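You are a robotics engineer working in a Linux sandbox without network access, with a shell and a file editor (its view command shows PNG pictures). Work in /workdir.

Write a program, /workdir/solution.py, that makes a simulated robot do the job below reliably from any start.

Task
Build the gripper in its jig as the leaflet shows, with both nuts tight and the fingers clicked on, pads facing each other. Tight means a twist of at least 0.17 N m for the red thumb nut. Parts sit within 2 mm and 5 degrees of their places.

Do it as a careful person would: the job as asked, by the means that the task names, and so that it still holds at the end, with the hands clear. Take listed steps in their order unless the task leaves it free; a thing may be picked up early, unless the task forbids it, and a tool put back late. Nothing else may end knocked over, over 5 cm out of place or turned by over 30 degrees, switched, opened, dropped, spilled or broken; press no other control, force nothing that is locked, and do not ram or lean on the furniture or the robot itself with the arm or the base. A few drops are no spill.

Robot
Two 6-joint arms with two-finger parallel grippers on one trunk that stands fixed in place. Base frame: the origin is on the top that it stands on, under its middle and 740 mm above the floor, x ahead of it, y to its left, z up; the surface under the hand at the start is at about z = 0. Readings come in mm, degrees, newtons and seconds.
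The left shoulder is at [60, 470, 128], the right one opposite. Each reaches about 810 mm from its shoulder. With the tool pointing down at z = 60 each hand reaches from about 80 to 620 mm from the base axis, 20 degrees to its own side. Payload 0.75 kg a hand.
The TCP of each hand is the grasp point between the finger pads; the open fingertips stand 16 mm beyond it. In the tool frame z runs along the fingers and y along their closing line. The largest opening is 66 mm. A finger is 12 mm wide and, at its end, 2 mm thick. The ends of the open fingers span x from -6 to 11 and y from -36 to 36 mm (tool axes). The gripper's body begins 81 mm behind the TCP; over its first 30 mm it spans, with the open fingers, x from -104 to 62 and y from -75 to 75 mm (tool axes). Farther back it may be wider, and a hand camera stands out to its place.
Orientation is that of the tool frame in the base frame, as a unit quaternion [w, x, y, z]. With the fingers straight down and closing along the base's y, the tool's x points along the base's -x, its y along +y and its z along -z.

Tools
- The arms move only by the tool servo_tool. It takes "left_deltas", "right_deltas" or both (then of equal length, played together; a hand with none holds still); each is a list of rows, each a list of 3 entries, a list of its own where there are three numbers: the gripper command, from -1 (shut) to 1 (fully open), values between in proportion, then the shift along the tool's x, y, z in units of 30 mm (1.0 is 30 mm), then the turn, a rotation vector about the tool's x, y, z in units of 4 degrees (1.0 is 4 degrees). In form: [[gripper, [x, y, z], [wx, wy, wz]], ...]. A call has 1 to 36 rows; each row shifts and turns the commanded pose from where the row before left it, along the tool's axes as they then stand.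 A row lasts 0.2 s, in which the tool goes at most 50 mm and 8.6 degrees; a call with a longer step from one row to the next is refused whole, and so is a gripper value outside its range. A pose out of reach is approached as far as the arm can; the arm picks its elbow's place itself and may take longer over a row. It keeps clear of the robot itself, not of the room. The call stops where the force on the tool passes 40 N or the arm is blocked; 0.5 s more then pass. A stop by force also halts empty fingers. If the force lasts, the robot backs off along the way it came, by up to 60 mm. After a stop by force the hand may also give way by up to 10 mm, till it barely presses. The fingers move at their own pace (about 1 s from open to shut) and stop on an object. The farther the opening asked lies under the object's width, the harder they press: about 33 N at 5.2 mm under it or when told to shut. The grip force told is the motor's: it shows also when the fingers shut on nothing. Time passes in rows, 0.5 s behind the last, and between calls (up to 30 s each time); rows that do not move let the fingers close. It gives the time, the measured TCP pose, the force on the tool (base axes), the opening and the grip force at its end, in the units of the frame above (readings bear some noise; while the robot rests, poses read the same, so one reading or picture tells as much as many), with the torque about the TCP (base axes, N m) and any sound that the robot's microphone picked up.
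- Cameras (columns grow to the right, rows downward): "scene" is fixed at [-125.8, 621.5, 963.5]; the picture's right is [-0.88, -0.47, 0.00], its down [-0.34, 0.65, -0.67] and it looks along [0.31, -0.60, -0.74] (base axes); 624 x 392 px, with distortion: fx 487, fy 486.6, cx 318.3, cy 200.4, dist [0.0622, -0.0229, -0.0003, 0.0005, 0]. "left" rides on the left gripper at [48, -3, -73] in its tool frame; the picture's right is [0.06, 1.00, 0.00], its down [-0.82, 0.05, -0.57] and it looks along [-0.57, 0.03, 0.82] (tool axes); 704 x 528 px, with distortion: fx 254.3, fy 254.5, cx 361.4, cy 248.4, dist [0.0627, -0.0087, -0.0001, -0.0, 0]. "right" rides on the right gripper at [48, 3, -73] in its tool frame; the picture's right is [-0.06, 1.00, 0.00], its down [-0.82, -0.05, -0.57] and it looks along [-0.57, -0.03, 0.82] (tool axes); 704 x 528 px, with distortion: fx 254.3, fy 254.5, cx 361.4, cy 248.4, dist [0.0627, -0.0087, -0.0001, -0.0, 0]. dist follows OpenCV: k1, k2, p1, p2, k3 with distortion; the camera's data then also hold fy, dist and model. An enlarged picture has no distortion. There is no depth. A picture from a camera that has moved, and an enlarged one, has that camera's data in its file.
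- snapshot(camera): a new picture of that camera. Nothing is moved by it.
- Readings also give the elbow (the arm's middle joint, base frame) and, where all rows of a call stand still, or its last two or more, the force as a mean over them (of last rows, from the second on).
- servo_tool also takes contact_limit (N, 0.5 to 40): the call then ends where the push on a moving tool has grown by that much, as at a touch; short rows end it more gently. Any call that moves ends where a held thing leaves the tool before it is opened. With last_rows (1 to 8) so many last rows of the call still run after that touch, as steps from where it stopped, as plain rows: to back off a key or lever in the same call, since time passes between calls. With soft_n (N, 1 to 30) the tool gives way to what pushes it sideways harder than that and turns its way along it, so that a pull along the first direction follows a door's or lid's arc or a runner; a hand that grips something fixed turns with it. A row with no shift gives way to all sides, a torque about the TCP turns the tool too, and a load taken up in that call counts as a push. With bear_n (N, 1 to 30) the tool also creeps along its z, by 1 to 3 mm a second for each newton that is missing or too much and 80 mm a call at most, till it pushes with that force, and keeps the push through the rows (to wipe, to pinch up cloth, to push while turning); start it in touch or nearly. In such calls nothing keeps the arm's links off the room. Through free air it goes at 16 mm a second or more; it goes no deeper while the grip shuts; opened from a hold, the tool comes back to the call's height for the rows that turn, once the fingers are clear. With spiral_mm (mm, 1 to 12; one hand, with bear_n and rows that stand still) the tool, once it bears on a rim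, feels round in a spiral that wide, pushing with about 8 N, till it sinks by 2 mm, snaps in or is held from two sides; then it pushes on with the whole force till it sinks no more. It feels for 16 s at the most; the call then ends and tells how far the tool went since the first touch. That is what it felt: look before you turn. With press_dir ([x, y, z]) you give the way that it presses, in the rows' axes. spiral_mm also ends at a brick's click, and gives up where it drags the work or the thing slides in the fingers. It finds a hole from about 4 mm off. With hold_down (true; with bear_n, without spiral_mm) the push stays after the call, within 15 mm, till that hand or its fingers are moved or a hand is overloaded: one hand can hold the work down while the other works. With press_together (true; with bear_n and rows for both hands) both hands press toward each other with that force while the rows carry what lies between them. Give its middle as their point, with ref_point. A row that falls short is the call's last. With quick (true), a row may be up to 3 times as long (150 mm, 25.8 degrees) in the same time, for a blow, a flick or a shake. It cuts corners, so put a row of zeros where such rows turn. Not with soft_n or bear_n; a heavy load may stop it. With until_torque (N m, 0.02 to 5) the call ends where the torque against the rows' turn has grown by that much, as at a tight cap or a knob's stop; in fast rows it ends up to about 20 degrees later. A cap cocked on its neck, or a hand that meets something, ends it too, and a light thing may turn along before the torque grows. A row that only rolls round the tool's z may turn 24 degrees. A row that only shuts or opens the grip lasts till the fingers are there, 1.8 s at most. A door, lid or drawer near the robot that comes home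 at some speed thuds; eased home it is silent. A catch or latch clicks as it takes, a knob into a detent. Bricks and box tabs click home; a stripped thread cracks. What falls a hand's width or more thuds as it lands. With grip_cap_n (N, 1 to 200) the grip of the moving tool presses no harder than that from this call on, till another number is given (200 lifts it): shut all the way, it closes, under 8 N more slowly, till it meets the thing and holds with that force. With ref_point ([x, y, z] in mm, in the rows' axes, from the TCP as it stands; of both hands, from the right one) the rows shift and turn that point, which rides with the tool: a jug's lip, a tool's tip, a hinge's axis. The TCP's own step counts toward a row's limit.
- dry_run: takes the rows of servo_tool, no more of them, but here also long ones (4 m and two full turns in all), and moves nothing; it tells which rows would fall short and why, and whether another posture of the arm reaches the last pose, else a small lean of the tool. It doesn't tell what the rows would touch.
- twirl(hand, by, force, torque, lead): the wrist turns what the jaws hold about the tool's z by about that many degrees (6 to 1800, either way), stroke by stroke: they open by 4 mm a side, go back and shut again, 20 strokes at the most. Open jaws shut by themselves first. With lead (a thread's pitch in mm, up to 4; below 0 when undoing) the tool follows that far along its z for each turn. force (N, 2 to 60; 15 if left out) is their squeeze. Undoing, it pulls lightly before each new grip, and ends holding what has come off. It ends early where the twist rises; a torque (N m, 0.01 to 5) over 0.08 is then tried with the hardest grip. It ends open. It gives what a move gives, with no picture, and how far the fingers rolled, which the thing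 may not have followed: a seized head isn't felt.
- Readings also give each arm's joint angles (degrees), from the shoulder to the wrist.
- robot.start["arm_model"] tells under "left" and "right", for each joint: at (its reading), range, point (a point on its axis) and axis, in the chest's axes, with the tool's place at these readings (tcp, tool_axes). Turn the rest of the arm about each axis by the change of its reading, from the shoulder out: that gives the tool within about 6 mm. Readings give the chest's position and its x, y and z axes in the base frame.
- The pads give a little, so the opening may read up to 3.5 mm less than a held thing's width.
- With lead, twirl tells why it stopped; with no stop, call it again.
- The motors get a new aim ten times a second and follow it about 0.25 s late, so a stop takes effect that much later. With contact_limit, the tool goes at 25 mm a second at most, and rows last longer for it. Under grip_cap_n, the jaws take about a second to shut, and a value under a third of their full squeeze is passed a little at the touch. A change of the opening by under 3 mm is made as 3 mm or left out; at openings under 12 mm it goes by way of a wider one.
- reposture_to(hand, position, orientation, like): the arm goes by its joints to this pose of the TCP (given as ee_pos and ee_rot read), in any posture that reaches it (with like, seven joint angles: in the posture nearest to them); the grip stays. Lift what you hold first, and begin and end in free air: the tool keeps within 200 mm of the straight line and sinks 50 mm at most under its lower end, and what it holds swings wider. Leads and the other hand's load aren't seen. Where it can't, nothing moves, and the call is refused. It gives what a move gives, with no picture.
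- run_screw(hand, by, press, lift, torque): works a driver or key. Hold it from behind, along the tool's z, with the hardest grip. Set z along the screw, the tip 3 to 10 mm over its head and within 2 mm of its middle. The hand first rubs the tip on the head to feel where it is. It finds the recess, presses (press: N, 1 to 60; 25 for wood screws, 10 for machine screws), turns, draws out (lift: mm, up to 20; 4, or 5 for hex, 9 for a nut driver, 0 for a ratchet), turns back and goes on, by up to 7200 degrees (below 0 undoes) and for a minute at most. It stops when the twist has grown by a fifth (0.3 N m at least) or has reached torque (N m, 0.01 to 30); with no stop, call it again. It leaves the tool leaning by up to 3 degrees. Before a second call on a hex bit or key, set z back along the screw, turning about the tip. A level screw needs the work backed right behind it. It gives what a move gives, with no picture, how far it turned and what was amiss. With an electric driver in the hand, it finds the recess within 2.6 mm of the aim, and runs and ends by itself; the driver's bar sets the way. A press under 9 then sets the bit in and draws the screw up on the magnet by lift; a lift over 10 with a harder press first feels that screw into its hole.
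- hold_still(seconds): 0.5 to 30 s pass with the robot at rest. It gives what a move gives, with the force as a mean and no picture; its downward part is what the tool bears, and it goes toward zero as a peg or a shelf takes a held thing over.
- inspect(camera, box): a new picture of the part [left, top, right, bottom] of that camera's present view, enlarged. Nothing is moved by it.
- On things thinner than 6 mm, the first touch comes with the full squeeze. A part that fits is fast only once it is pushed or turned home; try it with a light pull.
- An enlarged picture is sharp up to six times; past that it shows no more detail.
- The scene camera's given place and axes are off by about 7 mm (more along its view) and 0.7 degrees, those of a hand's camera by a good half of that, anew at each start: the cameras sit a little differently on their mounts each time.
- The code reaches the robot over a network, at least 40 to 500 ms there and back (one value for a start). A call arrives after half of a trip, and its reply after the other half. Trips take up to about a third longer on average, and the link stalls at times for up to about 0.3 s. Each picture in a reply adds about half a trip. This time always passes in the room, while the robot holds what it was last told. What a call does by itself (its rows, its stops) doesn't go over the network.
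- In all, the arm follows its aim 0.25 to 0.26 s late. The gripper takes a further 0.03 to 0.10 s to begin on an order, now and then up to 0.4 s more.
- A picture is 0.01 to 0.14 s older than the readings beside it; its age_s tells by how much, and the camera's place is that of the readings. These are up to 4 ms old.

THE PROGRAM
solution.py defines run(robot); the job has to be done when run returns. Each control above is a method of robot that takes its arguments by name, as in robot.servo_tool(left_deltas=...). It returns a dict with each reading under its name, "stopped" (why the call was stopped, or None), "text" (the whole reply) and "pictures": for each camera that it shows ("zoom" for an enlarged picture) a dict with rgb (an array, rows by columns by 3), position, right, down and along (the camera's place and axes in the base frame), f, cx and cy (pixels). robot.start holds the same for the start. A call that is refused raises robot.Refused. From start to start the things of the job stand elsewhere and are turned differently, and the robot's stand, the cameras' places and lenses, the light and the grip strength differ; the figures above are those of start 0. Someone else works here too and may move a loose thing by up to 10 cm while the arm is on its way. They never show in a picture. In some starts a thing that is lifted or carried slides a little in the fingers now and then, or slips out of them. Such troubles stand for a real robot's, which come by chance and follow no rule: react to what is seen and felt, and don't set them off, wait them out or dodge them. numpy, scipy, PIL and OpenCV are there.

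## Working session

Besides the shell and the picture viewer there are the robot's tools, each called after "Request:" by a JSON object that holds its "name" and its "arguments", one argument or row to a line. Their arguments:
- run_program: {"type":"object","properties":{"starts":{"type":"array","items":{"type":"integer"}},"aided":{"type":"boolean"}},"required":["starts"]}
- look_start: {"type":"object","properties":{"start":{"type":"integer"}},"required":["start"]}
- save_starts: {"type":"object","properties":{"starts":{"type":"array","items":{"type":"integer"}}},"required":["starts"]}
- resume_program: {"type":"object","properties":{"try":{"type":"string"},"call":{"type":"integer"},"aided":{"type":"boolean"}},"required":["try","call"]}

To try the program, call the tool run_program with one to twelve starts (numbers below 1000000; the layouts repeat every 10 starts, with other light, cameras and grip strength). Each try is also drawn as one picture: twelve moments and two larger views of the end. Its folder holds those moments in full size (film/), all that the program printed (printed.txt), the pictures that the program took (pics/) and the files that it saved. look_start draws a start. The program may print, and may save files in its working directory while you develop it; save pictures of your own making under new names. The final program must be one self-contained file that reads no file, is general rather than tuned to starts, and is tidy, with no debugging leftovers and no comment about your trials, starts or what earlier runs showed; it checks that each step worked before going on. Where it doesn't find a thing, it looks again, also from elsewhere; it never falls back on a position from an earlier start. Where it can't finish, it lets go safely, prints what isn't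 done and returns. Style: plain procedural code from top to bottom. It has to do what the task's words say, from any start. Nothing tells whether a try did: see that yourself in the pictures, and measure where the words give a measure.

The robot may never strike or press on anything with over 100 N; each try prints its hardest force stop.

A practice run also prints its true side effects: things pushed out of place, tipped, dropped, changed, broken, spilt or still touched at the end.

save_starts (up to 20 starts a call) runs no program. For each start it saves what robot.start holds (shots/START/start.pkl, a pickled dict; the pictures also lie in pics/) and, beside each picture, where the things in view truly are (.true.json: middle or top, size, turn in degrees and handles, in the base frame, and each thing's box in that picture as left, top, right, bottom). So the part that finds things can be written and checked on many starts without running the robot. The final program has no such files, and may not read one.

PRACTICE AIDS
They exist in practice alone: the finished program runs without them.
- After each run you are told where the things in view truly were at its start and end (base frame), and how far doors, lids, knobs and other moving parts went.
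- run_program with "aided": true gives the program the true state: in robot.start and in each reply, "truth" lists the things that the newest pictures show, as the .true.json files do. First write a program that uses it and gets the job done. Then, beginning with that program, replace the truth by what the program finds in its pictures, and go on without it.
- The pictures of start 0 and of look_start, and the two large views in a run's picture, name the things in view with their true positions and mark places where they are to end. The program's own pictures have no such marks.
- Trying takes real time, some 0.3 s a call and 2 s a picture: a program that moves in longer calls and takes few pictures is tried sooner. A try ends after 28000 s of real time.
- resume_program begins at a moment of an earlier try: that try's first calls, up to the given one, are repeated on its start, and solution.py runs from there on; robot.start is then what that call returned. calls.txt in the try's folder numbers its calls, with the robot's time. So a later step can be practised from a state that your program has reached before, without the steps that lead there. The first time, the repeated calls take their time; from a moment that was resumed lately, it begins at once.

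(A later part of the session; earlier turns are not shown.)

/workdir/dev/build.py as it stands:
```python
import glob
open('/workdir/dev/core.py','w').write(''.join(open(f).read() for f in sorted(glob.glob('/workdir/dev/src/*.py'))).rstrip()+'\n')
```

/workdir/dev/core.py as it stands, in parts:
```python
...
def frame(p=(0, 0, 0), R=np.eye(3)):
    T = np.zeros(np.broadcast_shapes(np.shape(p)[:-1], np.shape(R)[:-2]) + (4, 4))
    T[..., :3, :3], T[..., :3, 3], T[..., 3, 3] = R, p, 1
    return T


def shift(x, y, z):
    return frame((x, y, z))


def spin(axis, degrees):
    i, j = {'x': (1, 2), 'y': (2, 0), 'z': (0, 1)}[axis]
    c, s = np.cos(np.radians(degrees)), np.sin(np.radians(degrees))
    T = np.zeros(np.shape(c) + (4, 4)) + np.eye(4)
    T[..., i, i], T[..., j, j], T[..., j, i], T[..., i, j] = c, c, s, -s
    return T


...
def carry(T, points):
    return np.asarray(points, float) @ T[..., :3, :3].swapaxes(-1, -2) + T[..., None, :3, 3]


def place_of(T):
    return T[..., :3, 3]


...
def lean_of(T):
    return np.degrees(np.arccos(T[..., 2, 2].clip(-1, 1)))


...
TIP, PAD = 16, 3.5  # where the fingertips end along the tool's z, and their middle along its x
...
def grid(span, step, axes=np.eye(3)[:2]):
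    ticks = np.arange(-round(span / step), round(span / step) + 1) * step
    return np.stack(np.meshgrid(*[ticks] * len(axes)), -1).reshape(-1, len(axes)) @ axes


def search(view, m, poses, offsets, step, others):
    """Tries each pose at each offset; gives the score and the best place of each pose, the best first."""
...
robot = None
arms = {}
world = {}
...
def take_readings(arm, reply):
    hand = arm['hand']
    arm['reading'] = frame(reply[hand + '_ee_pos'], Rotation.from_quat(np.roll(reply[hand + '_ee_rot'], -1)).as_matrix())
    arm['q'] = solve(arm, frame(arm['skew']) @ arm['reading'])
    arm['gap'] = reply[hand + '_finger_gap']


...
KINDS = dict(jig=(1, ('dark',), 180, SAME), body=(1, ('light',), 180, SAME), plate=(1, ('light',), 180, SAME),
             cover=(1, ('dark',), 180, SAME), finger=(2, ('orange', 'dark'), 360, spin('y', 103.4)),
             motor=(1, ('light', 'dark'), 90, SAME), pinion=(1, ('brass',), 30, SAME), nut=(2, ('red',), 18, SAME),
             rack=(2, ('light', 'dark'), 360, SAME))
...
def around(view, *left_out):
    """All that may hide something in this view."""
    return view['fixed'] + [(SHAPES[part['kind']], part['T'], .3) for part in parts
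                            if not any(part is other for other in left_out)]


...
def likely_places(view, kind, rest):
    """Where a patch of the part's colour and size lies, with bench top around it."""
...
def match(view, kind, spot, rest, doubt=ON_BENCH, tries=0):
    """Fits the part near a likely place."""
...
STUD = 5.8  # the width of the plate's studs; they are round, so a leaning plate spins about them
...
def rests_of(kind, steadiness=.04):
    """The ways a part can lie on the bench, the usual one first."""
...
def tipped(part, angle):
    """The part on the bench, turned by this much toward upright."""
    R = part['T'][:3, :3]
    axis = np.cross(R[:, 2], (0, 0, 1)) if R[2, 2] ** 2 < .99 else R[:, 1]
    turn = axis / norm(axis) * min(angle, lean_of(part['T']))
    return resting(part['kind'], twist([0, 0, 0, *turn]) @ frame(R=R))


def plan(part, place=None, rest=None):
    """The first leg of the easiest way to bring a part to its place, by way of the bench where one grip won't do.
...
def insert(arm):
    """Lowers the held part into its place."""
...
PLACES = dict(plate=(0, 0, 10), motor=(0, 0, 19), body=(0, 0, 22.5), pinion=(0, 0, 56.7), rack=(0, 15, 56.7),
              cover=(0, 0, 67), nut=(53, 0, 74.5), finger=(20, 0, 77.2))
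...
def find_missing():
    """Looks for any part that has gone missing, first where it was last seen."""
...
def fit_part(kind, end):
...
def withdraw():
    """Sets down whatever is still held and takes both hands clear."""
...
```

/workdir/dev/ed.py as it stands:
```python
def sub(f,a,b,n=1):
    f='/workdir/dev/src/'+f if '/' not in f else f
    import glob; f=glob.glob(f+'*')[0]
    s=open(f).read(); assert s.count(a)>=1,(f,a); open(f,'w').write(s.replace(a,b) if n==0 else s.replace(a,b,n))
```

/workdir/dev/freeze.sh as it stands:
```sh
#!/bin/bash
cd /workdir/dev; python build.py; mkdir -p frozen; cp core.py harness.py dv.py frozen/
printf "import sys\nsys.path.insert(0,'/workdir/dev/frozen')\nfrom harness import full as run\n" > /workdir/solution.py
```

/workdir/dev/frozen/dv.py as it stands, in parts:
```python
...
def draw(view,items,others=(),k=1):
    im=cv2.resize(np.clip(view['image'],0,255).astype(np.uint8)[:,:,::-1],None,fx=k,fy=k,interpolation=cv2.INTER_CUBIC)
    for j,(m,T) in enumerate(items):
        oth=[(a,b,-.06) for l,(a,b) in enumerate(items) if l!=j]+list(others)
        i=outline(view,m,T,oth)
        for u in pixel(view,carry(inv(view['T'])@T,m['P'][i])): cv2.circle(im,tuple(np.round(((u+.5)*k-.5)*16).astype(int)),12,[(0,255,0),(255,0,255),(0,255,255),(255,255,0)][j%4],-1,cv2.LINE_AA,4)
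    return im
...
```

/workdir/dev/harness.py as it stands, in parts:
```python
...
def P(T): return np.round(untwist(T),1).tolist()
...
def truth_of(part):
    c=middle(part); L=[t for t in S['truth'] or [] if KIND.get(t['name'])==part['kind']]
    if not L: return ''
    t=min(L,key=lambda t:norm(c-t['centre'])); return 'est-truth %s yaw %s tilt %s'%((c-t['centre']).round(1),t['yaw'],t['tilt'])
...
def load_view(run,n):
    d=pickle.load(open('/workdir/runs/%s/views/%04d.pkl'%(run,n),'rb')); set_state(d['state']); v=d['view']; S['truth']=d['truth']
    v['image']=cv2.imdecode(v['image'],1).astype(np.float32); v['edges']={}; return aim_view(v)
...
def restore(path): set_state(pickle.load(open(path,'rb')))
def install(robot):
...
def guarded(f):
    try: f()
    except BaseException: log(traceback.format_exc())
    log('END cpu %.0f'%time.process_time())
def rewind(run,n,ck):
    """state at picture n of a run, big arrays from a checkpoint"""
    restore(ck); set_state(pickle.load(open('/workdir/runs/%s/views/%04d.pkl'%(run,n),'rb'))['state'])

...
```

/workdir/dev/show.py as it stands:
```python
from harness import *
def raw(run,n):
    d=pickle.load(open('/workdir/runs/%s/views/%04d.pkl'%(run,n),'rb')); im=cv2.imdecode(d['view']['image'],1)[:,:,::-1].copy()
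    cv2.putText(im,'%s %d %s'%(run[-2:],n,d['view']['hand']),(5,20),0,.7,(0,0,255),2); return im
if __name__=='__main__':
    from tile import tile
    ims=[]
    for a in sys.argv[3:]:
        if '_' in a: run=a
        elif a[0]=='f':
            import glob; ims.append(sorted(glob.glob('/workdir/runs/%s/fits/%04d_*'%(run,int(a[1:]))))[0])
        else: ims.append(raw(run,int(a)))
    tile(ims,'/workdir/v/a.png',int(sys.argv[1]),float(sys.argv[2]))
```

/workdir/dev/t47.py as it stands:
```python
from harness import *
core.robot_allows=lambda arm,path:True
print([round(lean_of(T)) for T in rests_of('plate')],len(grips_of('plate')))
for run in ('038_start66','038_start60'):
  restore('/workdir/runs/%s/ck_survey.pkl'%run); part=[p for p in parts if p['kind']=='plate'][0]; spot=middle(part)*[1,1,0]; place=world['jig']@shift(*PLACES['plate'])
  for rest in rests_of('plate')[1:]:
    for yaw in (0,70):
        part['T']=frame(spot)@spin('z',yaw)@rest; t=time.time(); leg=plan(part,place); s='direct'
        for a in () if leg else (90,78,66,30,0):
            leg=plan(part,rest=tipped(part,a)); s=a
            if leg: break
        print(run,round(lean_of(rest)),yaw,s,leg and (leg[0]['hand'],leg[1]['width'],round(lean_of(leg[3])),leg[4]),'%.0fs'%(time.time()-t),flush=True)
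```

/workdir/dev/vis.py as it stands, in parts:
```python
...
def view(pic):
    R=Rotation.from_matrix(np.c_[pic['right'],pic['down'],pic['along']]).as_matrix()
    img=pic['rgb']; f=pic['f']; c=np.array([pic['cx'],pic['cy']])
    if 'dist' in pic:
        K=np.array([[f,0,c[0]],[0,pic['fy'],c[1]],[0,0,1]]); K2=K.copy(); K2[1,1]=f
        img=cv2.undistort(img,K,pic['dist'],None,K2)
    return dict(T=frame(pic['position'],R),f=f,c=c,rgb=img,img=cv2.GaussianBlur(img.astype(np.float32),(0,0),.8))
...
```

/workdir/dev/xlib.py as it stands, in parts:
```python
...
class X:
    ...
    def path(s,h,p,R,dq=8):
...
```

```bash
cd /workdir/dev; export OPENBLAS_NUM_THREADS=1; cat > /tmp/e3.py <<'EOF'
import sys; sys.path.insert(0,'/workdir/dev')
from ed import sub
sub('j_handle', """    pivot = view['tool'] @ shift(PAD, 0, 10)
    axle, most = (frame(place_of(pivot), before[:3, :3]), 180) if arm['width'] == STUD else (pivot, 18)
    for swing, turn, step, loss in ((30, 0, 1, .08), (60, most, 2, .16)):
        if max(quality for _, quality, _ in fits) < arm['sharpness'] - loss:
            swings = pivot @ spin('y', np.arange(-swing, swing + 1, 5)) @ inv(pivot)
            turns = axle @ spin('z', np.arange(-turn, turn + 1, 6)) @ inv(axle)
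            starts = search(view, m, (swings[:, None] @ turns).reshape(-1, 4, 4) @ before,
                            grid(12, step, view['tool'][:3, [0, 2]].T), step, others)
""","""    pivot = view['tool'] @ shift(PAD, 0, 10)
    for swing, turn, step, loss in ((30, 0, 1, .08), (60, 18, 2, .16)):
        if max(quality for _, quality, _ in fits) < arm['sharpness'] - loss:
            turns = spin('y', np.arange(-swing, swing + 1, 5))[:, None] @ spin('z', np.arange(-turn, turn + 1, 6))
            starts = search(view, m, pivot @ turns.reshape(-1, 4, 4) @ inv(pivot) @ before,
                            grid(12, step, view['tool'][:3, [0, 2]].T), step, others)
""")
sub('h_', """        cost += 40 * np.outer(lean_of(poses) > 20, [grip['width'] == STUD for _, grip in options])
""","""        cost[np.outer(lean_of(poses) > 20, [grip['width'] == STUD for _, grip in options])] = np.inf
""")
sub('k_','(90, 78, 66, 30, 0)','(90, 78, 66, 45, 30, 0)')
EOF
python /tmp/e3.py; python build.py; sed -i 's/(90,78,66,30,0)/(90,78,66,45,30,0)/' t47.py t39.py; grep -n "seek.* plate\|plan -> plate\|PRINT" ../runs/038_start61/out.txt ../runs/034_start23/out.txt | cut -c1-230
cat > t48.py <<'EOF'
from harness import *
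core.robot_allows=lambda arm,path:True
for run,n in [a.split(':') for a in sys.argv[1:]]:
    rewind(run,int(n),'/workdir/runs/%s/ck_survey.pkl'%run); part=[p for p in parts if p['kind']=='plate'][0]; place=world['jig']@shift(*PLACES['plate'])
    t=time.time(); leg=plan(part,place); s='direct'
    for a in () if leg else (90,78,66,45,30,0):
        leg=plan(part,rest=tipped(part,a)); s=a
        if leg: break
    print(run,P(part['T']),round(lean_of(part['T'])),s,leg and (leg[0]['hand'],leg[1]['width'],round(lean_of(leg[3])),leg[4]),'%.0fs'%(time.time()-t),flush=True)
EOF
python t48.py 038_start66:156 & python t47.py; wait
```

```text
../runs/038_start61/out.txt:3:70 103s  seek -> plate [50.0, 167.0, 36.0] 0.80 lean 0 est-truth [-0.5  2.1 -0. ] yaw 151.0 tilt 0 cpu 3
../runs/038_start61/out.txt:38:114 234s  plan -> plate left grip [0.0, 0.0, 4.5, 180.0, 0.0, 0.0] w 48.0 c 1.0 lean 0/0 last True to [174.6, -48.5, 10.0, 0.0, 0.0, 89.8] cpu 3
../runs/038_start61/out.txt:47:133 272s  PRINT Trying again: the arm was stopped: stopped in row 7 (left hand): the held thing left the tool; the commanded pose is now the measured one
../runs/038_start61/out.txt:58:176 478s  seek -> plate [21.0, 115.0, 15.0] 0.85 lean 110 est-truth [ 0.1  2.9 -0.4] yaw 151.0 tilt 110 cpu 25
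../runs/038_start61/out.txt:59:177 478s  plan -> plate left grip [-53.0, -5.7, 51.9, 55.8, 55.8, -76.9] w 5.8 c 13.3 lean 2/2 last False to [422.8, 318.3, 26.8, 0.8, -146.9, -103.3] 
../runs/038_start61/out.txt:62:177 478s  PRINT Trying again: no clear way for the hand
../runs/038_start61/out.txt:65:180 491s  plan -> plate left grip [-53.0, -5.2, 53.0, 46.7, 46.7, -80.9] w 5.8 c 13.3 lean 10/10 last False to [514.4, 403.6, 26.8, 107.0, -28.0, -19.7] 
../runs/038_start61/out.txt:72:196 516s  PRINT Trying again: the plate is not seen in the hand
../runs/038_start61/out.txt:78:210 554s   PRINT While freeing the hand: the arm was stopped: stopped in row 3 (left hand): the force on the tool passed its limit at 46 N (the readings are from after the stop); the commanded pose i
../runs/038_start61/out.txt:98:227 587s  plan -> plate left grip [53.0, 5.2, 47.0, -90.7, -90.7, -52.4] w 5.8 c 13.3 lean 50/60 last True to [174.6, -48.5, 10.0, 0.0, 0.0, 89.8] 
../runs/038_start61/out.txt:118:244 618s  PRINT Trying again: the plate is not seen in the hand
../runs/038_start61/out.txt:135:257 654s  plan -> plate left grip [-53.0, -5.2, 47.0, 90.7, -90.7, 52.4] w 5.8 c 13.3 lean 49/60 last True to [174.6, -48.5, 10.0, -0.0, -0.0, -90.2] 
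../runs/038_start61/out.txt:152:271 673s  PRINT Trying again: the plate is not seen in the hand
../runs/038_start61/out.txt:171:286 709s  plan -> plate left grip [53.0, 4.5, 46.0, -98.9, 98.9, 44.0] w 5.8 c 12.8 lean 42/48 last True to [174.6, -48.5, 10.0, 0.0, 0.0, 89.8] 
../runs/038_start61/out.txt:189:301 737s  PRINT Trying again: the plate is not seen in the hand
../runs/038_start61/out.txt:209:317 782s  plan -> plate left grip [0.0, 0.0, 4.5, 0.0, 180.0, 0.0] w 48.0 c 1.0 lean 0/0 last True to [174.6, -48.5, 10.0, -0.0, -0.0, -90.2] 
../runs/038_start61/out.txt:215:321 790s  PRINT Trying again: the plate is not where it was
../runs/038_start61/out.txt:221:326 798s  seek -> plate [201.0, 113.0, 36.0] 0.89 lean 0 est-truth [0.3 0.9 0.2] yaw 102.0 tilt 0 cpu 5
../runs/038_start61/out.txt:222:326 798s  plan -> plate left grip [18.0, 0.0, 4.5, 180.0, 0.0, 0.0] w 48.0 c 2.1 lean 0/0 last True to [174.6, -48.5, 10.0, 0.0, 0.0, 89.8] cpu 7
../runs/038_start61/out.txt:557:611 1284s  PRINT Trying again: the arm was stopped: stopped in row 4 (right hand): the held thing left the tool; the commanded pose is now the measured one
../runs/038_start61/out.txt:570:620 1302s  PRINT Trying again: the cover needs another grip
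../runs/038_start61/out.txt:760:766 1584s  PRINT Trying again: the nut is not where it was
../runs/038_start61/out.txt:961:930 1914s  PRINT Trying again: the finger needs another grip
../runs/038_start61/out.txt:1139:1078 2155s PRINT The gripper is built.
../runs/034_start23/out.txt:3:64 105s  seek -> plate [23.0, -286.0, 36.0] 0.80 est-truth [-4.3 -0.8  0. ] yaw -129.0 tilt 0 cpu 4
../runs/034_start23/out.txt:20:73 158s  plan -> plate right grip [-53.0, 1.2, 44.1, -121.0, -121.0, -12.7] w 5.8 c 12.3 lean 12/12 last True to [73.1, -0.8, 10.0, 0.0, 0.0, 89.3] cpu 10
../runs/034_start23/out.txt:33:104 241s  PRINT Trying again: the arm was stopped: stopped in row 4 (right hand): the held thing left the tool; the commanded pose is now the measured one
../runs/034_start23/out.txt:36:162 327s   seek TROUBLE a plate is nowhere to be seen
../runs/034_start23/out.txt:38:162 327s PRINT Stopped, because a plate is nowhere to be seen. Not done: fit the plate, fit the motor, fit the body, fit the pinion, fit the rack, fit the second rack, fit the cover, fit the nut, fit
[0, 90, 110] 890
038_start66 90 0 45 ('right', 12.5, 45, np.False_) 9s
038_start66 [65.2, 6.1, 29.8, -38.6, 47.2, -93.3] 54 0 None 14s
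038_start66 90 70 45 ('right', 12.5, 45, np.False_) 7s
038_start66 110 0 66 ('right', 12.5, 44, np.False_) 5s
038_start66 110 70 66 ('right', 12.5, 44, np.False_) 4s
038_start60 90 0 45 ('left', 12.5, 45, np.False_) 6s
038_start60 90 70 45 ('left', 12.5, 45, np.False_) 6s
038_start60 110 0 66 ('left', 12.5, 44, np.False_) 5s
038_start60 110 70 66 ('left', 12.5, 44, np.False_) 5s
```

```bash
cd /workdir/dev; export OPENBLAS_NUM_THREADS=1; cat > /tmp/e4.py <<'EOF'
import sys; sys.path.insert(0,'/workdir/dev')
from ed import sub
sub('h_', """        cost[np.outer(lean_of(poses) > 20, [grip['width'] == STUD for _, grip in options])] = np.inf
""","""        spinning = np.outer(lean_of(poses) > 20, [grip['width'] == STUD for _, grip in options])
        cost[spinning] += 40 if part.get('askew') else np.inf
""")
sub('h_', "('z', 12.5, [(x, 18, 6.25) for x in (0, -30, 30)], (6,), 5)],", "('z', 12.5, [(x, 18, 6.25) for x in (0, -30, 30, -58, 58)], (6,), 5)],")
EOF
python /tmp/e4.py; python build.py; python t48.py 038_start66:156; sed -n 40,60p ../runs/038_start61/out.txt | cut -c1-200; sed -n 170,180p ../runs/038_start61/calls.txt | cut -c1-120; ./freeze.sh
cat > /workdir/solution.py <<'EOF'
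import sys
sys.path.insert(0,'/workdir/dev/frozen')
from harness import *
def main():
    rewind('038_start61',176,'/workdir/runs/038_start61/ck_survey.pkl')
    world['last seen']=np.array([21,115,0.])
    for a in arms.values(): core.take_readings(a,core.robot.hold_still(seconds=.5)); a['aim']=a['q']; a['held']=None
    core.find_missing(); core.fit_part('plate',0); core.fit_part('motor',0); core.withdraw()
def run(robot): install(robot); guarded(main)
EOF
```

```text
038_start66 [65.2, 6.1, 29.8, -38.6, 47.2, -93.3] 54 direct ('right', 5.8, 0, np.True_) 4s
120 252s   measure -> q 0.93 d [0.5, -0.4, -0.1, 0.1, -0.5, -0.1] est-truth [-0.3  1.6 -0.2] yaw 151.0 tilt 0 
125 259s   measure -> q 0.84 d [-0.1, -0.1, -0.0, 0.0, 0.0, 0.0] est-truth [-0.4  1.5 -0.2] yaw 151.0 tilt 0 
127 263s   settle 2 [0.32, -0.03, 0.63, 0.84, -0.36, 0.03]
131 269s   see_hold -> 0.82 q 0.81 d [-0.4, -0.5, 0.1, -0.2, 0.1, 0.1] gap 47.8 est-truth [-0.8  1.9  0.3] yaw 151.0 tilt 0 
131 269s  insert 
133 272s      ! servo_tool stopped in row 7 (left hand): the held thing left the tool; the commanded pose is now the measured one ['heard: thud']
133 272s   insert TROUBLE the arm was stopped: stopped in row 7 (left hand): the held thing left the tool; the commanded pose is now the measured one
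133 272s  PRINT Trying again: the arm was stopped: stopped in row 7 (left hand): the held thing left the tool; the commanded pose is now the measured one
133 272s  recover 
135 275s  recover 
141 288s   confirm ('plate', [35.0, 130.0, 36.0], 0.36)
142 288s   confirm -> None 
146 299s  seek -> none cpu 14
149 305s   find_askew -> 0.48 lean 66 est-truth [ 1.3 -7.8 38.2] yaw 151.0 tilt 110; 0.43 lean 66 est-truth [-3.3  3.7 55.7] yaw 151.0 tilt 110 cpu 42
152 338s   find_askew -> 0.44 lean 73 est-truth [-6.6 -5.2 33.9] yaw 151.0 tilt 110; 0.45 lean 73 est-truth [-4.5 -6.2 34.5] yaw 151.0 tilt 110 cpu 42
155 373s   find_askew -> 0.49 lean 67 est-truth [ -6.  -12.4  27.8] yaw 151.0 tilt 110; 0.48 lean 122 est-truth [-25.3  77.9  49.6] yaw 151.0 tilt 110 cpu 41
158 409s   find_askew -> 0.54 lean 84 est-truth [-6.8 -6.  25.9] yaw 151.0 tilt 110; 0.49 lean 87 est-truth [-11.3  -2.6  48.2] yaw 151.0 tilt 110 cpu 51
158 409s  seek_askew -> none cpu 180
176 478s  seek -> plate [21.0, 115.0, 15.0] 0.85 lean 110 est-truth [ 0.1  2.9 -0.4] yaw 151.0 tilt 110 cpu 25
177 478s  plan -> plate left grip [-53.0, -5.7, 51.9, 55.8, 55.8, -76.9] w 5.8 c 13.3 lean 2/2 last False to [422.8, 318.3, 26.8, 0.8, -146.9, -103.3] 
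177 478s  pick 
170 462.1 s inspect
171 466.0 s dry_run
172 469.1 s servo_tool
173 469.4 s inspect
174 475.8 s dry_run
175 478.2 s servo_tool
176 478.4 s inspect
177 487.1 s dry_run
178 489.8 s hold_still
179 490.7 s servo_tool
180 493.3 s dry_run
```

Request:
{"name": "resume_program", "arguments": {
  "try": "038_start61",
  "call": 176,
  "aided": true
}}

```text
start 61: the program ran to its end; ended at 706 s after 124 calls; force stops 0; side effects: none; picture: runs/039_start61/film.png
truly, at the start (base frame, mm): mounting plate middle [51.0, 165.0, 36.0], turned 151.0 degrees; gripper motor middle [0.0, -191.0, 28.0], turned -61.0 degrees; gripper body middle [292.0, -360.0, 22.0], turned -180.0 degrees; brass pinion middle [80.0, 43.0, 10.0], turned 143.0 degrees; slotted cover middle [120.0, -263.0, 4.0], turned 85.0 degrees; toothed rack middle [77.0, -48.0, 16.0], turned -20.0 degrees; toothed rack middle [54.0, 263.0, 16.0], turned 134.0 degrees; red thumb nut middle [271.0, 139.0, 7.0], turned -46.0 degrees; gripper finger middle [289.0, -187.0, 6.0], turned 169.0 degrees; red thumb nut middle [175.0, 86.0, 7.0], turned 144.0 degrees; gripper finger middle [49.0, -285.0, 6.0], turned 68.0 degrees; yellow plug middle [166.0, 556.0, 7.0], turned -90.0 degrees
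truly, at the end (base frame, mm): mounting plate middle [175.0, -50.0, 46.0], turned 90.0 degrees; gripper motor middle [175.0, -50.0, 47.0], turned -90.0 degrees; gripper body middle [292.0, -360.0, 22.0], turned -180.0 degrees; brass pinion middle [80.0, 43.0, 10.0], turned 143.0 degrees; slotted cover middle [120.0, -263.0, 4.0], turned 85.0 degrees; toothed rack middle [495.0, -369.0, 16.0], turned -91.0 degrees; toothed rack middle [54.0, 263.0, 16.0], turned 134.0 degrees; red thumb nut middle [271.0, 139.0, 7.0], turned -46.0 degrees; gripper finger middle [289.0, -187.0, 6.0], turned 169.0 degrees; red thumb nut middle [175.0, 86.0, 7.0], turned 144.0 degrees; gripper finger middle [49.0, -285.0, 6.0], turned 68.0 degrees; gripper leaflet middle [480.0, -43.0, 133.0], turned -90.0 degrees
```

```bash
cd /workdir; grep -v "see_hold -> 0" runs/039_start61/out.txt | cut -c1-190 | head -70; cd dev; python show.py 3 .6 038_start61 137 140 142 144 146 176
```

```text
181 484s seek -> plate [21.0, 114.0, 14.0] 0.82 lean 110 est-truth [ 0.5  2.4 -0.6] yaw 151.0 tilt 110 cpu 8
181 484s  plan -> none cpu 6
181 484s  plan -> none 
181 484s  plan -> none 
182 484s  plan -> plate left grip [1.2, 12.1, 6.2, 89.6, 9.4, 9.4] w 12.5 c 6.8 lean 23/47 last False to [324.0, 348.2, 16.7, 43.1, -11.3, -27.8] 
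182 484s  pick 
189 513s   measure -> q 0.87 d [-0.4, -0.0, -0.5, 0.5, -0.8, -0.0] est-truth [ 0.2  2.6 -1.6] yaw 151.0 tilt 110 
194 520s   measure -> q 0.77 d [-0.0, 0.3, 0.2, 0.3, -0.2, 0.2] est-truth [ 0.4  2.8 -1.6] yaw 151.0 tilt 110 
196 524s   settle 2 [0.12, 0.05, 0.19, 0.44, 0.05, 0.08]
200 529s   see_hold -> 2.76 q 0.85 d [-0.6, -0.5, 0.8, -0.4, -1.3, -0.5] gap 12.5 est-truth [-0.   2.7 -0.4] yaw 151.0 tilt 110 
200 529s  set_down 
206 546s   see_hold -> 1.11 q 0.78 d [0.0, -0.0, 0.2, -0.6, -0.2, -0.0] gap 12.5 est-truth [1.5 2.1 0.1] yaw 149.0 tilt 42 
208 551s   settle 1 [2.15, 0.62, 4.95, 0.07, -1.36, -0.33]
209 552s   press: short by [1.4, 0.6, 2.6] F [-6.0, 2.0, 9.0] rel [397.94, -148.47, 17.01, 26.31, -45.32, -112.2]
216 566s  seek -> plate [329.0, 355.0, 36.0] 0.92 lean 0 est-truth [0.5 1.  0.3] yaw 149.0 tilt 0 cpu 5
216 566s  plan -> plate left grip [0.0, 0.0, 4.5, 180.0, 0.0, 0.0] w 48.0 c 1.0 lean 0/0 last True to [174.6, -48.5, 10.0, 0.0, 0.0, 89.8] 
216 566s  pick 
219 575s   measure -> q 0.89 d [0.2, -0.1, 0.3, -0.2, 0.2, -0.0] est-truth [0.8 1.  0.6] yaw 149.0 tilt 0 
224 581s   measure -> q 0.88 d [0.3, 0.0, 0.1, -0.0, -0.0, 0.0] est-truth [1.1 1.  0.7] yaw 149.0 tilt 0 
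227 587s   settle 3 [0.45, -0.16, 0.08, 0.54, 1.0, 0.08]
231 592s  insert 
237 601s   anchor -> q 0.95 fix [0.0, -0.2, 0.3, -0.0, -0.1, -0.0] 
245 615s   settle 7 [0.57, -0.74, 1.18, 0.29, 0.8, 0.02]
247 618s   press: short by [1.0, -0.8, 4.7] F [-3.0, 12.0, 3.0] rel [-0.45, -1.01, 15.29, 0.72, -0.54, 0.02]
248 624s    press: short by [0.5, -1.0, 0.3] F [-3.0, 5.0, -0.0] rel [-0.13, -0.45, 11.57, 0.72, -1.18, -0.13]
248 624s   stir -> 2 F [-3.0, 5.0, -0.0] rel [-0.13, -0.45, 11.57, 0.72, -1.18, -0.13] 
249 624s   see_hold -> 1.52 q 0.85 d [0.0, -0.2, 0.1, -1.0, -0.2, 0.0] gap 47.8 est-truth [-0.9  1.2  0.6] yaw 90.0 tilt 1 
254 630s  anchor -> q 0.86 fix [-0.7, -0.4, 0.7, 0.1, -0.4, -0.1] 
255 630s  misfit -> plate q 0.89 off [-0.3, -0.4, 1.3, -0.1, -0.7, -0.1] est-truth [-0.1  0.7  1.3] yaw 90.0 tilt 0 
255 630s CHECKPOINT plate0 255
255 630s  plan -> motor right grip [0.0, 0.0, 21.0, 180.0, 0.0, 0.0] w 35.0 c 0.7 lean 0/0 last True to [174.6, -48.5, 19.0, -0.0, -0.0, -90.2] cpu 5
255 630s  pick 
261 648s   measure -> q 0.00 d [0.0, 0.0, 0.0, 0.0, -0.0, 0.0] est-truth [-24.4  57.3  -0.5] yaw -74.0 tilt 0 
261 648s   pick TROUBLE the motor is not where it was
261 648s  PRINT Trying again: the motor is not where it was
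261 648s  recover 
261 648s  recover 
266 654s  seek -> motor [23.0, -242.0, 28.0] 0.92 lean 0 est-truth [-1.3  2.5 -0.3] yaw -74.0 tilt 0 
266 654s  plan -> motor right grip [0.0, 0.0, 21.0, 0.0, 180.0, 0.0] w 35.0 c 0.7 lean 0/0 last True to [174.6, -48.5, 19.0, 0.0, 0.0, 89.8] cpu 5
266 654s  pick 
269 663s   measure -> q 0.97 d [-0.8, 0.6, 0.0, -0.2, 0.1, 0.0] est-truth [-2.1  3.2 -0.3] yaw -74.0 tilt 0 
274 670s   measure -> q 0.94 d [0.1, 0.1, 0.2, 0.0, 0.1, 0.0] est-truth [-1.9  3.3 -0.1] yaw -74.0 tilt 0 
275 672s   settle 1 [0.42, 0.42, 0.05, 0.14, -0.33, 0.26]
279 678s  insert 
283 681s   anchor -> q 0.83 fix [0.2, 0.4, -0.5, -0.2, -0.1, -0.0] 
286 688s   settle 2 [0.09, 0.67, 4.38, -0.09, 0.25, 0.03]
288 690s   press: short by [0.3, 1.1, 0.7] F [-3.0, -9.0, 4.0] rel [0.17, 0.19, 18.78, 0.42, 0.98, 0.04]
293 696s  anchor -> q 0.82 fix [0.1, 0.6, -0.3, -0.2, -0.1, -0.0] 
294 696s  misfit -> motor q 0.95 off [-0.1, 0.1, -0.8, -0.1, 0.1, 0.1] est-truth [-0.6  1.5 -1.3] yaw -90.0 tilt 0 
294 696s CHECKPOINT motor0 294
294 696s recover 
298 704s recover 
300 706s END cpu 50Traceback (most recent call last):
  File "/workdir/dev/show.py", line 12, in <module>
    else: ims.append(raw(run,int(a)))
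                     ~~~^^^^^^^^^^^^
  File "/workdir/dev/show.py", line 3, in raw
    d=pickle.load(open('/workdir/runs/%s/views/%04d.pkl'%(run,n),'rb')); im=cv2.imdecode(d['view']['image'],1)[:,:,::-1].copy()
                  ~~~~^^^^^^^^^^^^^^^^^^^^^^^^^^^^^^^^^^^^^^^^^^^^^^^^
FileNotFoundError: [Errno 2] No such file or directory: '/workdir/runs/038_start61/views/0137.pkl'
```

View /workdir/v/a.png

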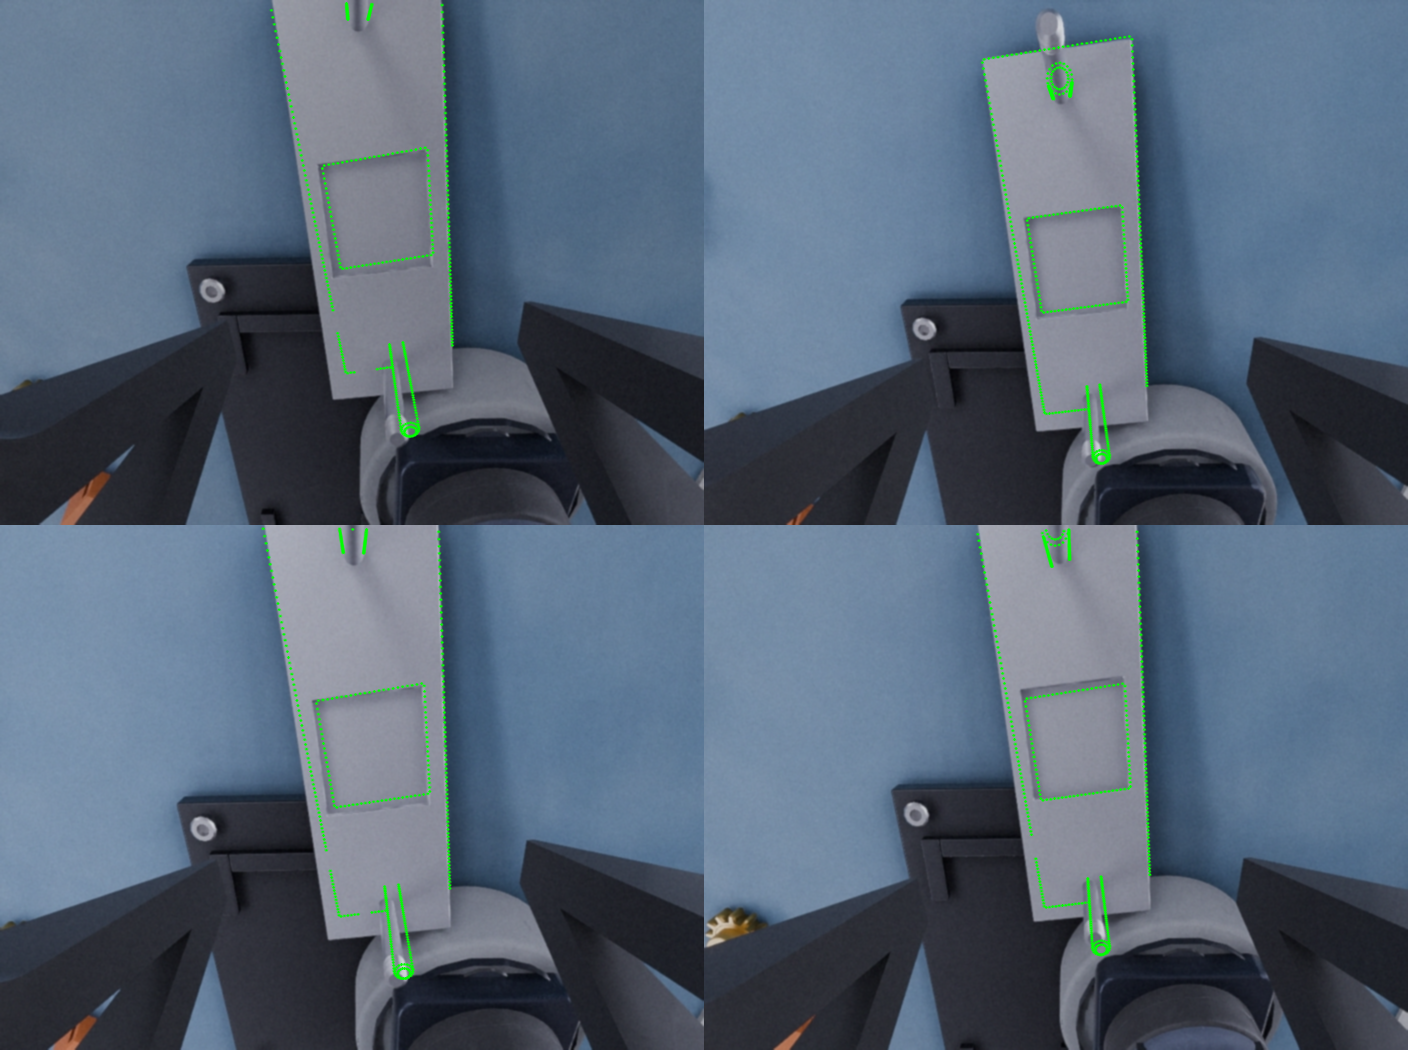

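```bash
cd /workdir/dev; export OPENBLAS_NUM_THREADS=1; ls ../runs/038_start61/views | sed -n '/013[5-9]\|014[0-9]/p' | tr '\n' ' '; cat > t49.py <<'EOF'
from harness import *
import glob
r='038_start61'; restore('/workdir/runs/%s/ck_survey.pkl'%r); ims=[]
V=[n for n in sorted(int(f[-8:-4]) for f in glob.glob('/workdir/runs/%s/views/*'%r)) if 135<n<=146]
for n in V:
    v=load_view(r,n); print(n,P(v['T']))
    for rest in rests_of('plate'):
        for sc,_,spot in likely_places(v,'plate',rest):
            f=match(v,'plate',spot,rest); print('  ',round(lean_of(rest)),'%.2f'%sc,P(spot),[round(p['score'],2) for p in f],f and truth_of(f[0]))
    im=draw(v,[],around(v)); ims.append(im)
while len(ims)<4: ims.append(ims[0]*0)
cv2.imwrite('/workdir/v/a.png',np.vstack([np.hstack(ims[:2]),np.hstack(ims[2:4])]))
EOF
python t49.py
```

```text
0139.pkl 0142.pkl 0143.pkl 0146.pkl 0149.pkl 139 [54.3, 226.8, 246.0, 145.4, 2.2, 0.7]
   0 0.31 [16.0, 116.0, 0.0, 0.0, 0.0, 150.0] [np.float64(0.36)] est-truth [14.2 17.8 20.8] yaw 151.0 tilt 110
   90 0.22 [24.0, 112.0, 0.0, 0.0, 0.0, 0.0] [np.float64(0.13), np.float64(0.14)] est-truth [26.2 23.4  9. ] yaw 151.0 tilt 110
   110 0.22 [24.0, 112.0, 0.0, 0.0, 0.0, 0.0] [np.float64(0.18), np.float64(0.19)] est-truth [  5.2 -12.   -0.4] yaw 151.0 tilt 110
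142 [40.4, 170.0, 186.6, 145.2, -1.1, 0.3]
   0 0.39 [0.0, 136.0, 0.0, 0.0, 0.0, 165.0] [np.float64(0.11)] est-truth [-15.2   1.7  20.9] yaw 151.0 tilt 110
   0 0.26 [60.0, 88.0, 0.0, 0.0, 0.0, 150.0] [np.float64(0.15)] est-truth [  8.6 -25.5  20.7] yaw 151.0 tilt 110
   90 0.29 [0.0, 124.0, 0.0, 0.0, 0.0, 165.0] [np.float64(0.38), np.float64(0.26)] est-truth [ -7.  -18.3   9.2] yaw 151.0 tilt 110
   110 0.29 [-4.0, 128.0, 0.0, 0.0, 0.0, 0.0] [np.float64(0.05), np.float64(0.12)] est-truth [-36.4   2.7  -0.2] yaw 151.0 tilt 110
143 [40.4, 170.1, 186.5, 145.2, -1.1, 0.3]
   0 0.48 [4.0, 136.0, 0.0, 0.0, 0.0, 165.0] [np.float64(0.16)] est-truth [-8.5 -2.3 20.9] yaw 151.0 tilt 110
   0 0.31 [-64.0, 104.0, 0.0, 0.0, 0.0, 60.0] [np.float64(0.1)] est-truth [-54.2 -22.1  21. ] yaw 151.0 tilt 110
   0 0.27 [64.0, 88.0, 0.0, 0.0, 0.0, 150.0] [np.float64(0.19)] est-truth [ 13.3 -13.   20.9] yaw 151.0 tilt 110
   90 0.42 [-4.0, 128.0, 0.0, 0.0, 0.0, 0.0] [np.float64(0.1), np.float64(0.13)] est-truth [-29.6   8.1   8.9] yaw 151.0 tilt 110
   90 0.22 [-80.0, 116.0, 0.0, 0.0, 0.0, 15.0] [np.float64(0.04), np.float64(0.07)] est-truth [-93.8 -22.4   9. ] yaw 151.0 tilt 110
   90 0.20 [68.0, 104.0, 0.0, 0.0, 0.0, 135.0] [np.float64(0.38), np.float64(0.3)] est-truth [ 18.2 -32.5   9.1] yaw 151.0 tilt 110
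   110 0.42 [-4.0, 128.0, 0.0, 0.0, 0.0, 0.0] [np.float64(0.09), np.float64(0.22)] est-truth [-36.3   4.4  -0.2] yaw 151.0 tilt 110
   110 0.21 [-80.0, 128.0, 0.0, 0.0, 0.0, 0.0] [np.float64(0.05), np.float64(0.06)] est-truth [-106.4   -7.8   -0.4] yaw 151.0 tilt 110
146 [10.9, 213.2, 248.4, 134.2, 57.9, 18.4]
   0 0.34 [16.0, 108.0, 0.0, 0.0, 0.0, 150.0] [np.float64(0.24)] est-truth [11.6 24.7 20.9] yaw 151.0 tilt 110
   90 0.23 [20.0, 112.0, 0.0, 0.0, 0.0, 135.0] [np.float64(0.28), np.float64(0.27)] est-truth [-5.5 -7.   9. ] yaw 151.0 tilt 110
   110 0.22 [28.0, 116.0, 0.0, 0.0, 0.0, 0.0] [np.float64(0.13), np.float64(0.18)] est-truth [  3.7 -18.6  -0.3] yaw 151.0 tilt 110
```

View /workdir/v/a.png

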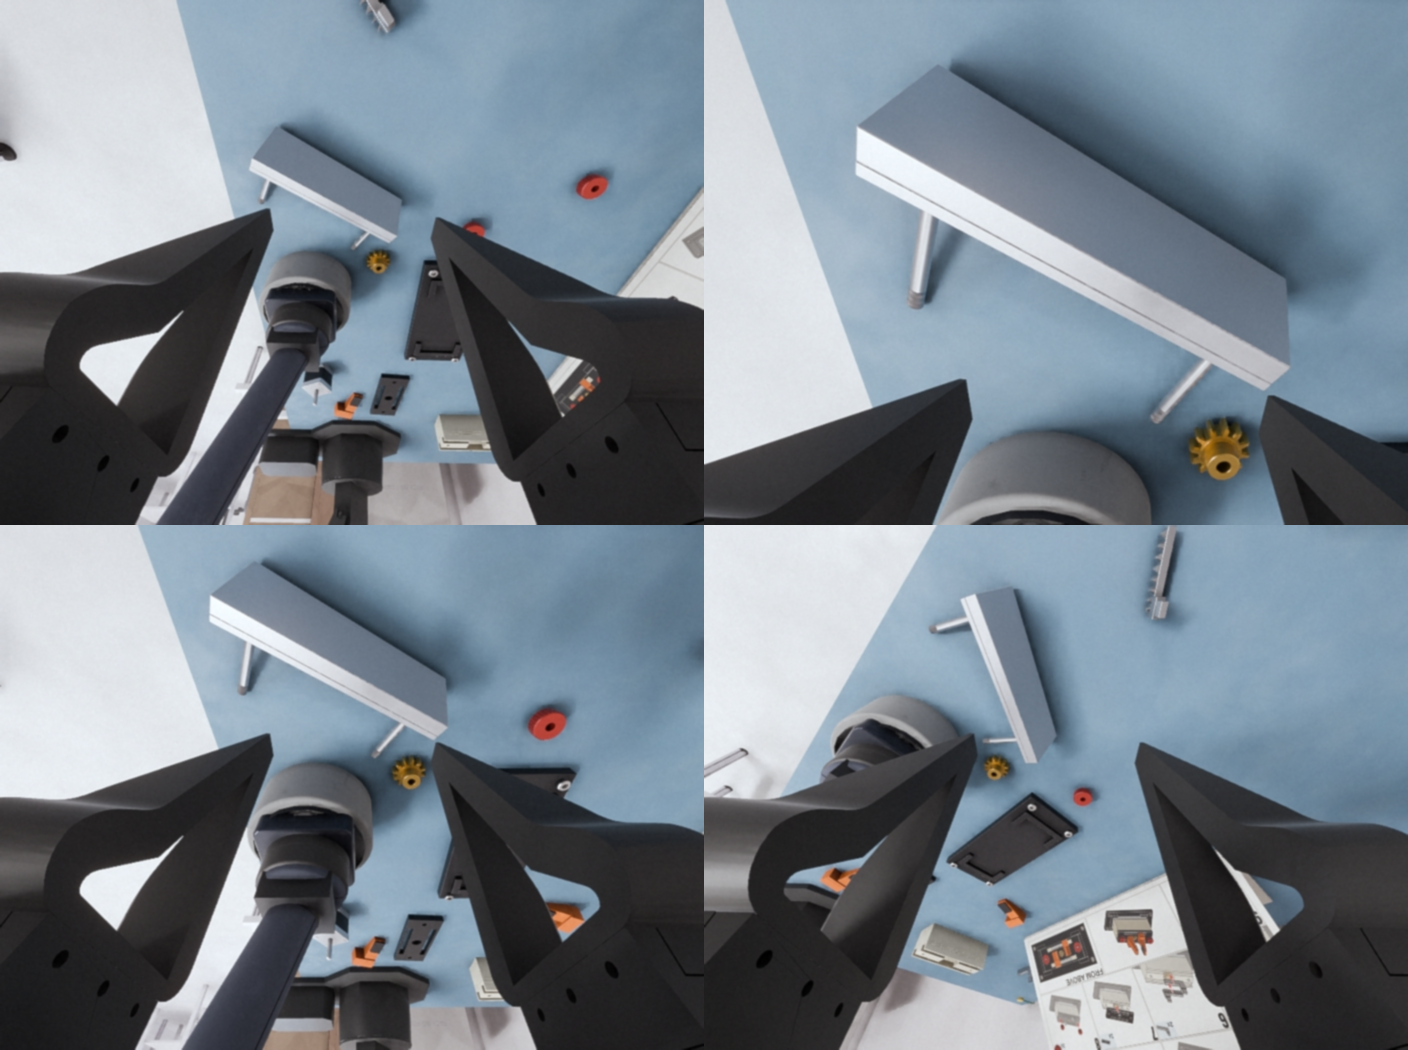

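```bash
cd /workdir/dev; export OPENBLAS_NUM_THREADS=1; cat > /tmp/e5.py <<'EOF'
import sys; sys.path.insert(0,'/workdir/dev')
from ed import sub
sub('f_', """    period = KINDS[kind][2] if rest[2, 2] ** 2 > .99 else 360
    large = np.ptp(carry(rest, m['corners'])[:, 0]) > 100
    turns = np.add.outer(np.arange(0, period, 180), (-16, -8, 0, 8, 16)) if large else np.arange(0, period, 10)
    span = 30 if large else 16
    results = search(view, m, spot @ spin('z', turns.ravel()) @ rest, grid(span, 2), 2, others)
""","""    period = KINDS[kind][2] if rest[2, 2] ** 2 > .99 else 360
    large = np.ptp(carry(rest, m['corners'])[:, 0]) > 100
    turns = np.arange(-16, 17, 8) if large and period == 180 else np.arange(0, period, 6 if large else 10)
    results = search(view, m, spot @ spin('z', turns) @ rest, grid(30 if large else 16, 2), 2, others)
""")
EOF
python /tmp/e5.py; python build.py; time python t49.py; cat t36.py | head -30
```

```text
139 [54.3, 226.8, 246.0, 145.4, 2.2, 0.7]
   0 0.31 [16.0, 116.0, 0.0, 0.0, 0.0, 150.0] [np.float64(0.36)] est-truth [14.2 17.8 20.8] yaw 151.0 tilt 110
   90 0.22 [24.0, 112.0, 0.0, 0.0, 0.0, 0.0] [np.float64(0.28), np.float64(0.14)] est-truth [-5.1 -7.3  9. ] yaw 151.0 tilt 110
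   110 0.22 [24.0, 112.0, 0.0, 0.0, 0.0, 0.0] [np.float64(0.54), np.float64(0.3)] est-truth [ 0.   2.2 -0.6] yaw 151.0 tilt 110
142 [40.4, 170.0, 186.6, 145.2, -1.1, 0.3]
   0 0.39 [0.0, 136.0, 0.0, 0.0, 0.0, 165.0] [np.float64(0.11)] est-truth [-15.2   1.7  20.9] yaw 151.0 tilt 110
   0 0.26 [60.0, 88.0, 0.0, 0.0, 0.0, 150.0] [np.float64(0.15)] est-truth [  8.6 -25.5  20.7] yaw 151.0 tilt 110
   90 0.29 [0.0, 124.0, 0.0, 0.0, 0.0, 165.0] [np.float64(0.2), np.float64(0.15)] est-truth [ -4.9 -17.7   9.1] yaw 151.0 tilt 110
   110 0.29 [-4.0, 128.0, 0.0, 0.0, 0.0, 0.0] [np.float64(0.66), np.float64(0.13)] est-truth [ 0.3  2.4 -1.1] yaw 151.0 tilt 110
143 [40.4, 170.1, 186.5, 145.2, -1.1, 0.3]
   0 0.48 [4.0, 136.0, 0.0, 0.0, 0.0, 165.0] [np.float64(0.16)] est-truth [-8.5 -2.3 20.9] yaw 151.0 tilt 110
   0 0.31 [-64.0, 104.0, 0.0, 0.0, 0.0, 60.0] [np.float64(0.1)] est-truth [-54.2 -22.1  21. ] yaw 151.0 tilt 110
   0 0.27 [64.0, 88.0, 0.0, 0.0, 0.0, 150.0] [np.float64(0.19)] est-truth [ 13.3 -13.   20.9] yaw 151.0 tilt 110
   90 0.42 [-4.0, 128.0, 0.0, 0.0, 0.0, 0.0] [np.float64(0.39), np.float64(0.31)] est-truth [-4.9 -6.9  8.8] yaw 151.0 tilt 110
   90 0.22 [-80.0, 116.0, 0.0, 0.0, 0.0, 15.0] [np.float64(0.19), np.float64(0.03)] est-truth [-88.1 -12.2   9. ] yaw 151.0 tilt 110
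   90 0.20 [68.0, 104.0, 0.0, 0.0, 0.0, 135.0] [np.float64(0.21), np.float64(0.34)] est-truth [76.   3.6  8.7] yaw 151.0 tilt 110
   110 0.42 [-4.0, 128.0, 0.0, 0.0, 0.0, 0.0] [np.float64(0.73), np.float64(0.19)] est-truth [ 0.3  2.4 -0.9] yaw 151.0 tilt 110
   110 0.21 [-80.0, 128.0, 0.0, 0.0, 0.0, 0.0] [np.float64(0.03), np.float64(0.21)] est-truth [-120.8  -11.5   -0.4] yaw 151.0 tilt 110
146 [10.9, 213.2, 248.4, 134.2, 57.9, 18.4]
   0 0.34 [16.0, 108.0, 0.0, 0.0, 0.0, 150.0] [np.float64(0.24)] est-truth [11.6 24.7 20.9] yaw 151.0 tilt 110
   90 0.23 [20.0, 112.0, 0.0, 0.0, 0.0, 135.0] [np.float64(0.27), np.float64(0.26)] est-truth [-5.4 -7.   9. ] yaw 151.0 tilt 110
   110 0.22 [28.0, 116.0, 0.0, 0.0, 0.0, 0.0] [np.float64(0.58), np.float64(0.41)] est-truth [-0.3  2.2 -0.7] yaw 151.0 tilt 110
from harness import *
import glob,re
cases=[]
for d in sorted(glob.glob('/workdir/runs/036_*')):
    run=os.path.basename(d); L=[l for l in open(d+'/out.txt') if re.search(r'seek -> [a-z]+ \[',l)]
    for l in L[11:]:
        m=re.match(r'(\d+) \d+s\s+seek -> (\w+) \[([^\]]*)\] ([\d.]+) lean (\d+).*tilt (\d+)',l)
        cases.append((run,int(m[1]),m[2],eval(m[3]),int(m[5]),int(m[6])))
for run,n,kind,c,lean,tilt in cases:
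    restore('/workdir/runs/%s/ck_survey.pkl'%run); v=load_view(run,n); t=time.time()
    v['above']['off bench']=off_bench(v)
    out=[]
    for rest in rests_of(kind):
        f=[p for p in match(v,kind,frame((c[0],c[1],0)),rest,tries=2)] if len(SHAPES[kind]['corners']) else []
        if np.ptp(carry(rest, SHAPES[kind]['corners'])[:, 0]) > 100:
            f=[p for a in range(0,180,40) for p in match(v,kind,frame((c[0],c[1],0))@spin('z',a),rest)]
        if f:
            p=max(f,key=lambda p:p['score']); N=len(outline(v,SHAPES[kind],p['T'],around(v)))
            out.append('%3.0f: %.2f N%d e%.0f'%(lean_of(rest),p['score'],N,(p['score']-.5)*N))
    print(run[-2:],n,kind,'was',lean,'true',tilt,'|',' | '.join(out),'%.0fs'%(time.time()-t),flush=True)
real	0m42.264s
user	0m34.160s
sys	0m1.099s
```

```bash
cd /workdir/dev; ./freeze.sh; cat > /workdir/solution.py <<'EOF'
import sys
sys.path.insert(0,'/workdir/dev/frozen')
from harness import *
def main():
    restore('/workdir/runs/038_start66/ck_survey.pkl')
    core.fit_part('plate',0); core.fit_part('motor',0); core.withdraw()
def run(robot): install(robot); guarded(main)
EOF
```

```text
(no output)
```

Request:
{"name": "resume_program", "arguments": {
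  "try": "038_start66",
  "call": 74,
  "aided": true
}}

```text
start 66: the program ran to its end; ended at 354 s after 84 calls; force stops 0; side effects: none; picture: runs/040_start66/film.png
truly, at the start (base frame, mm): mounting plate middle [118.0, -219.0, 36.0], turned 87.0 degrees; gripper motor middle [236.0, -282.0, 28.0], turned -22.0 degrees; gripper body middle [75.0, 225.0, 22.0], turned 128.0 degrees; brass pinion middle [208.0, -23.0, 10.0], turned -134.0 degrees; slotted cover middle [213.0, 347.0, 4.0], turned -51.0 degrees; toothed rack middle [163.0, -348.0, 16.0], turned -86.0 degrees; toothed rack middle [272.0, -88.0, 16.0], turned 107.0 degrees; red thumb nut middle [219.0, 242.0, 7.0], turned 66.0 degrees; gripper finger middle [187.0, 53.0, 6.0], turned 133.0 degrees; red thumb nut middle [205.0, -135.0, 7.0], turned -141.0 degrees; gripper finger middle [233.0, 130.0, 6.0], turned -97.0 degrees
truly, at the end (base frame, mm): mounting plate middle [75.0, 0.0, 46.0], turned -90.0 degrees; gripper motor middle [75.0, -1.0, 47.0], turned -90.0 degrees; gripper body middle [75.0, 225.0, 22.0], turned 128.0 degrees; brass pinion middle [208.0, -23.0, 10.0], turned -134.0 degrees; slotted cover middle [213.0, 347.0, 4.0], turned -51.0 degrees; toothed rack middle [163.0, -348.0, 16.0], turned -86.0 degrees; toothed rack middle [272.0, -88.0, 16.0], turned 107.0 degrees; red thumb nut middle [219.0, 242.0, 7.0], turned 66.0 degrees; gripper finger middle [187.0, 53.0, 6.0], turned 133.0 degrees; red thumb nut middle [205.0, -135.0, 7.0], turned -141.0 degrees; gripper finger middle [233.0, 130.0, 6.0], turned -97.0 degrees; yellow plug middle [84.0, -606.0, 7.0], turned 90.0 degrees
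```

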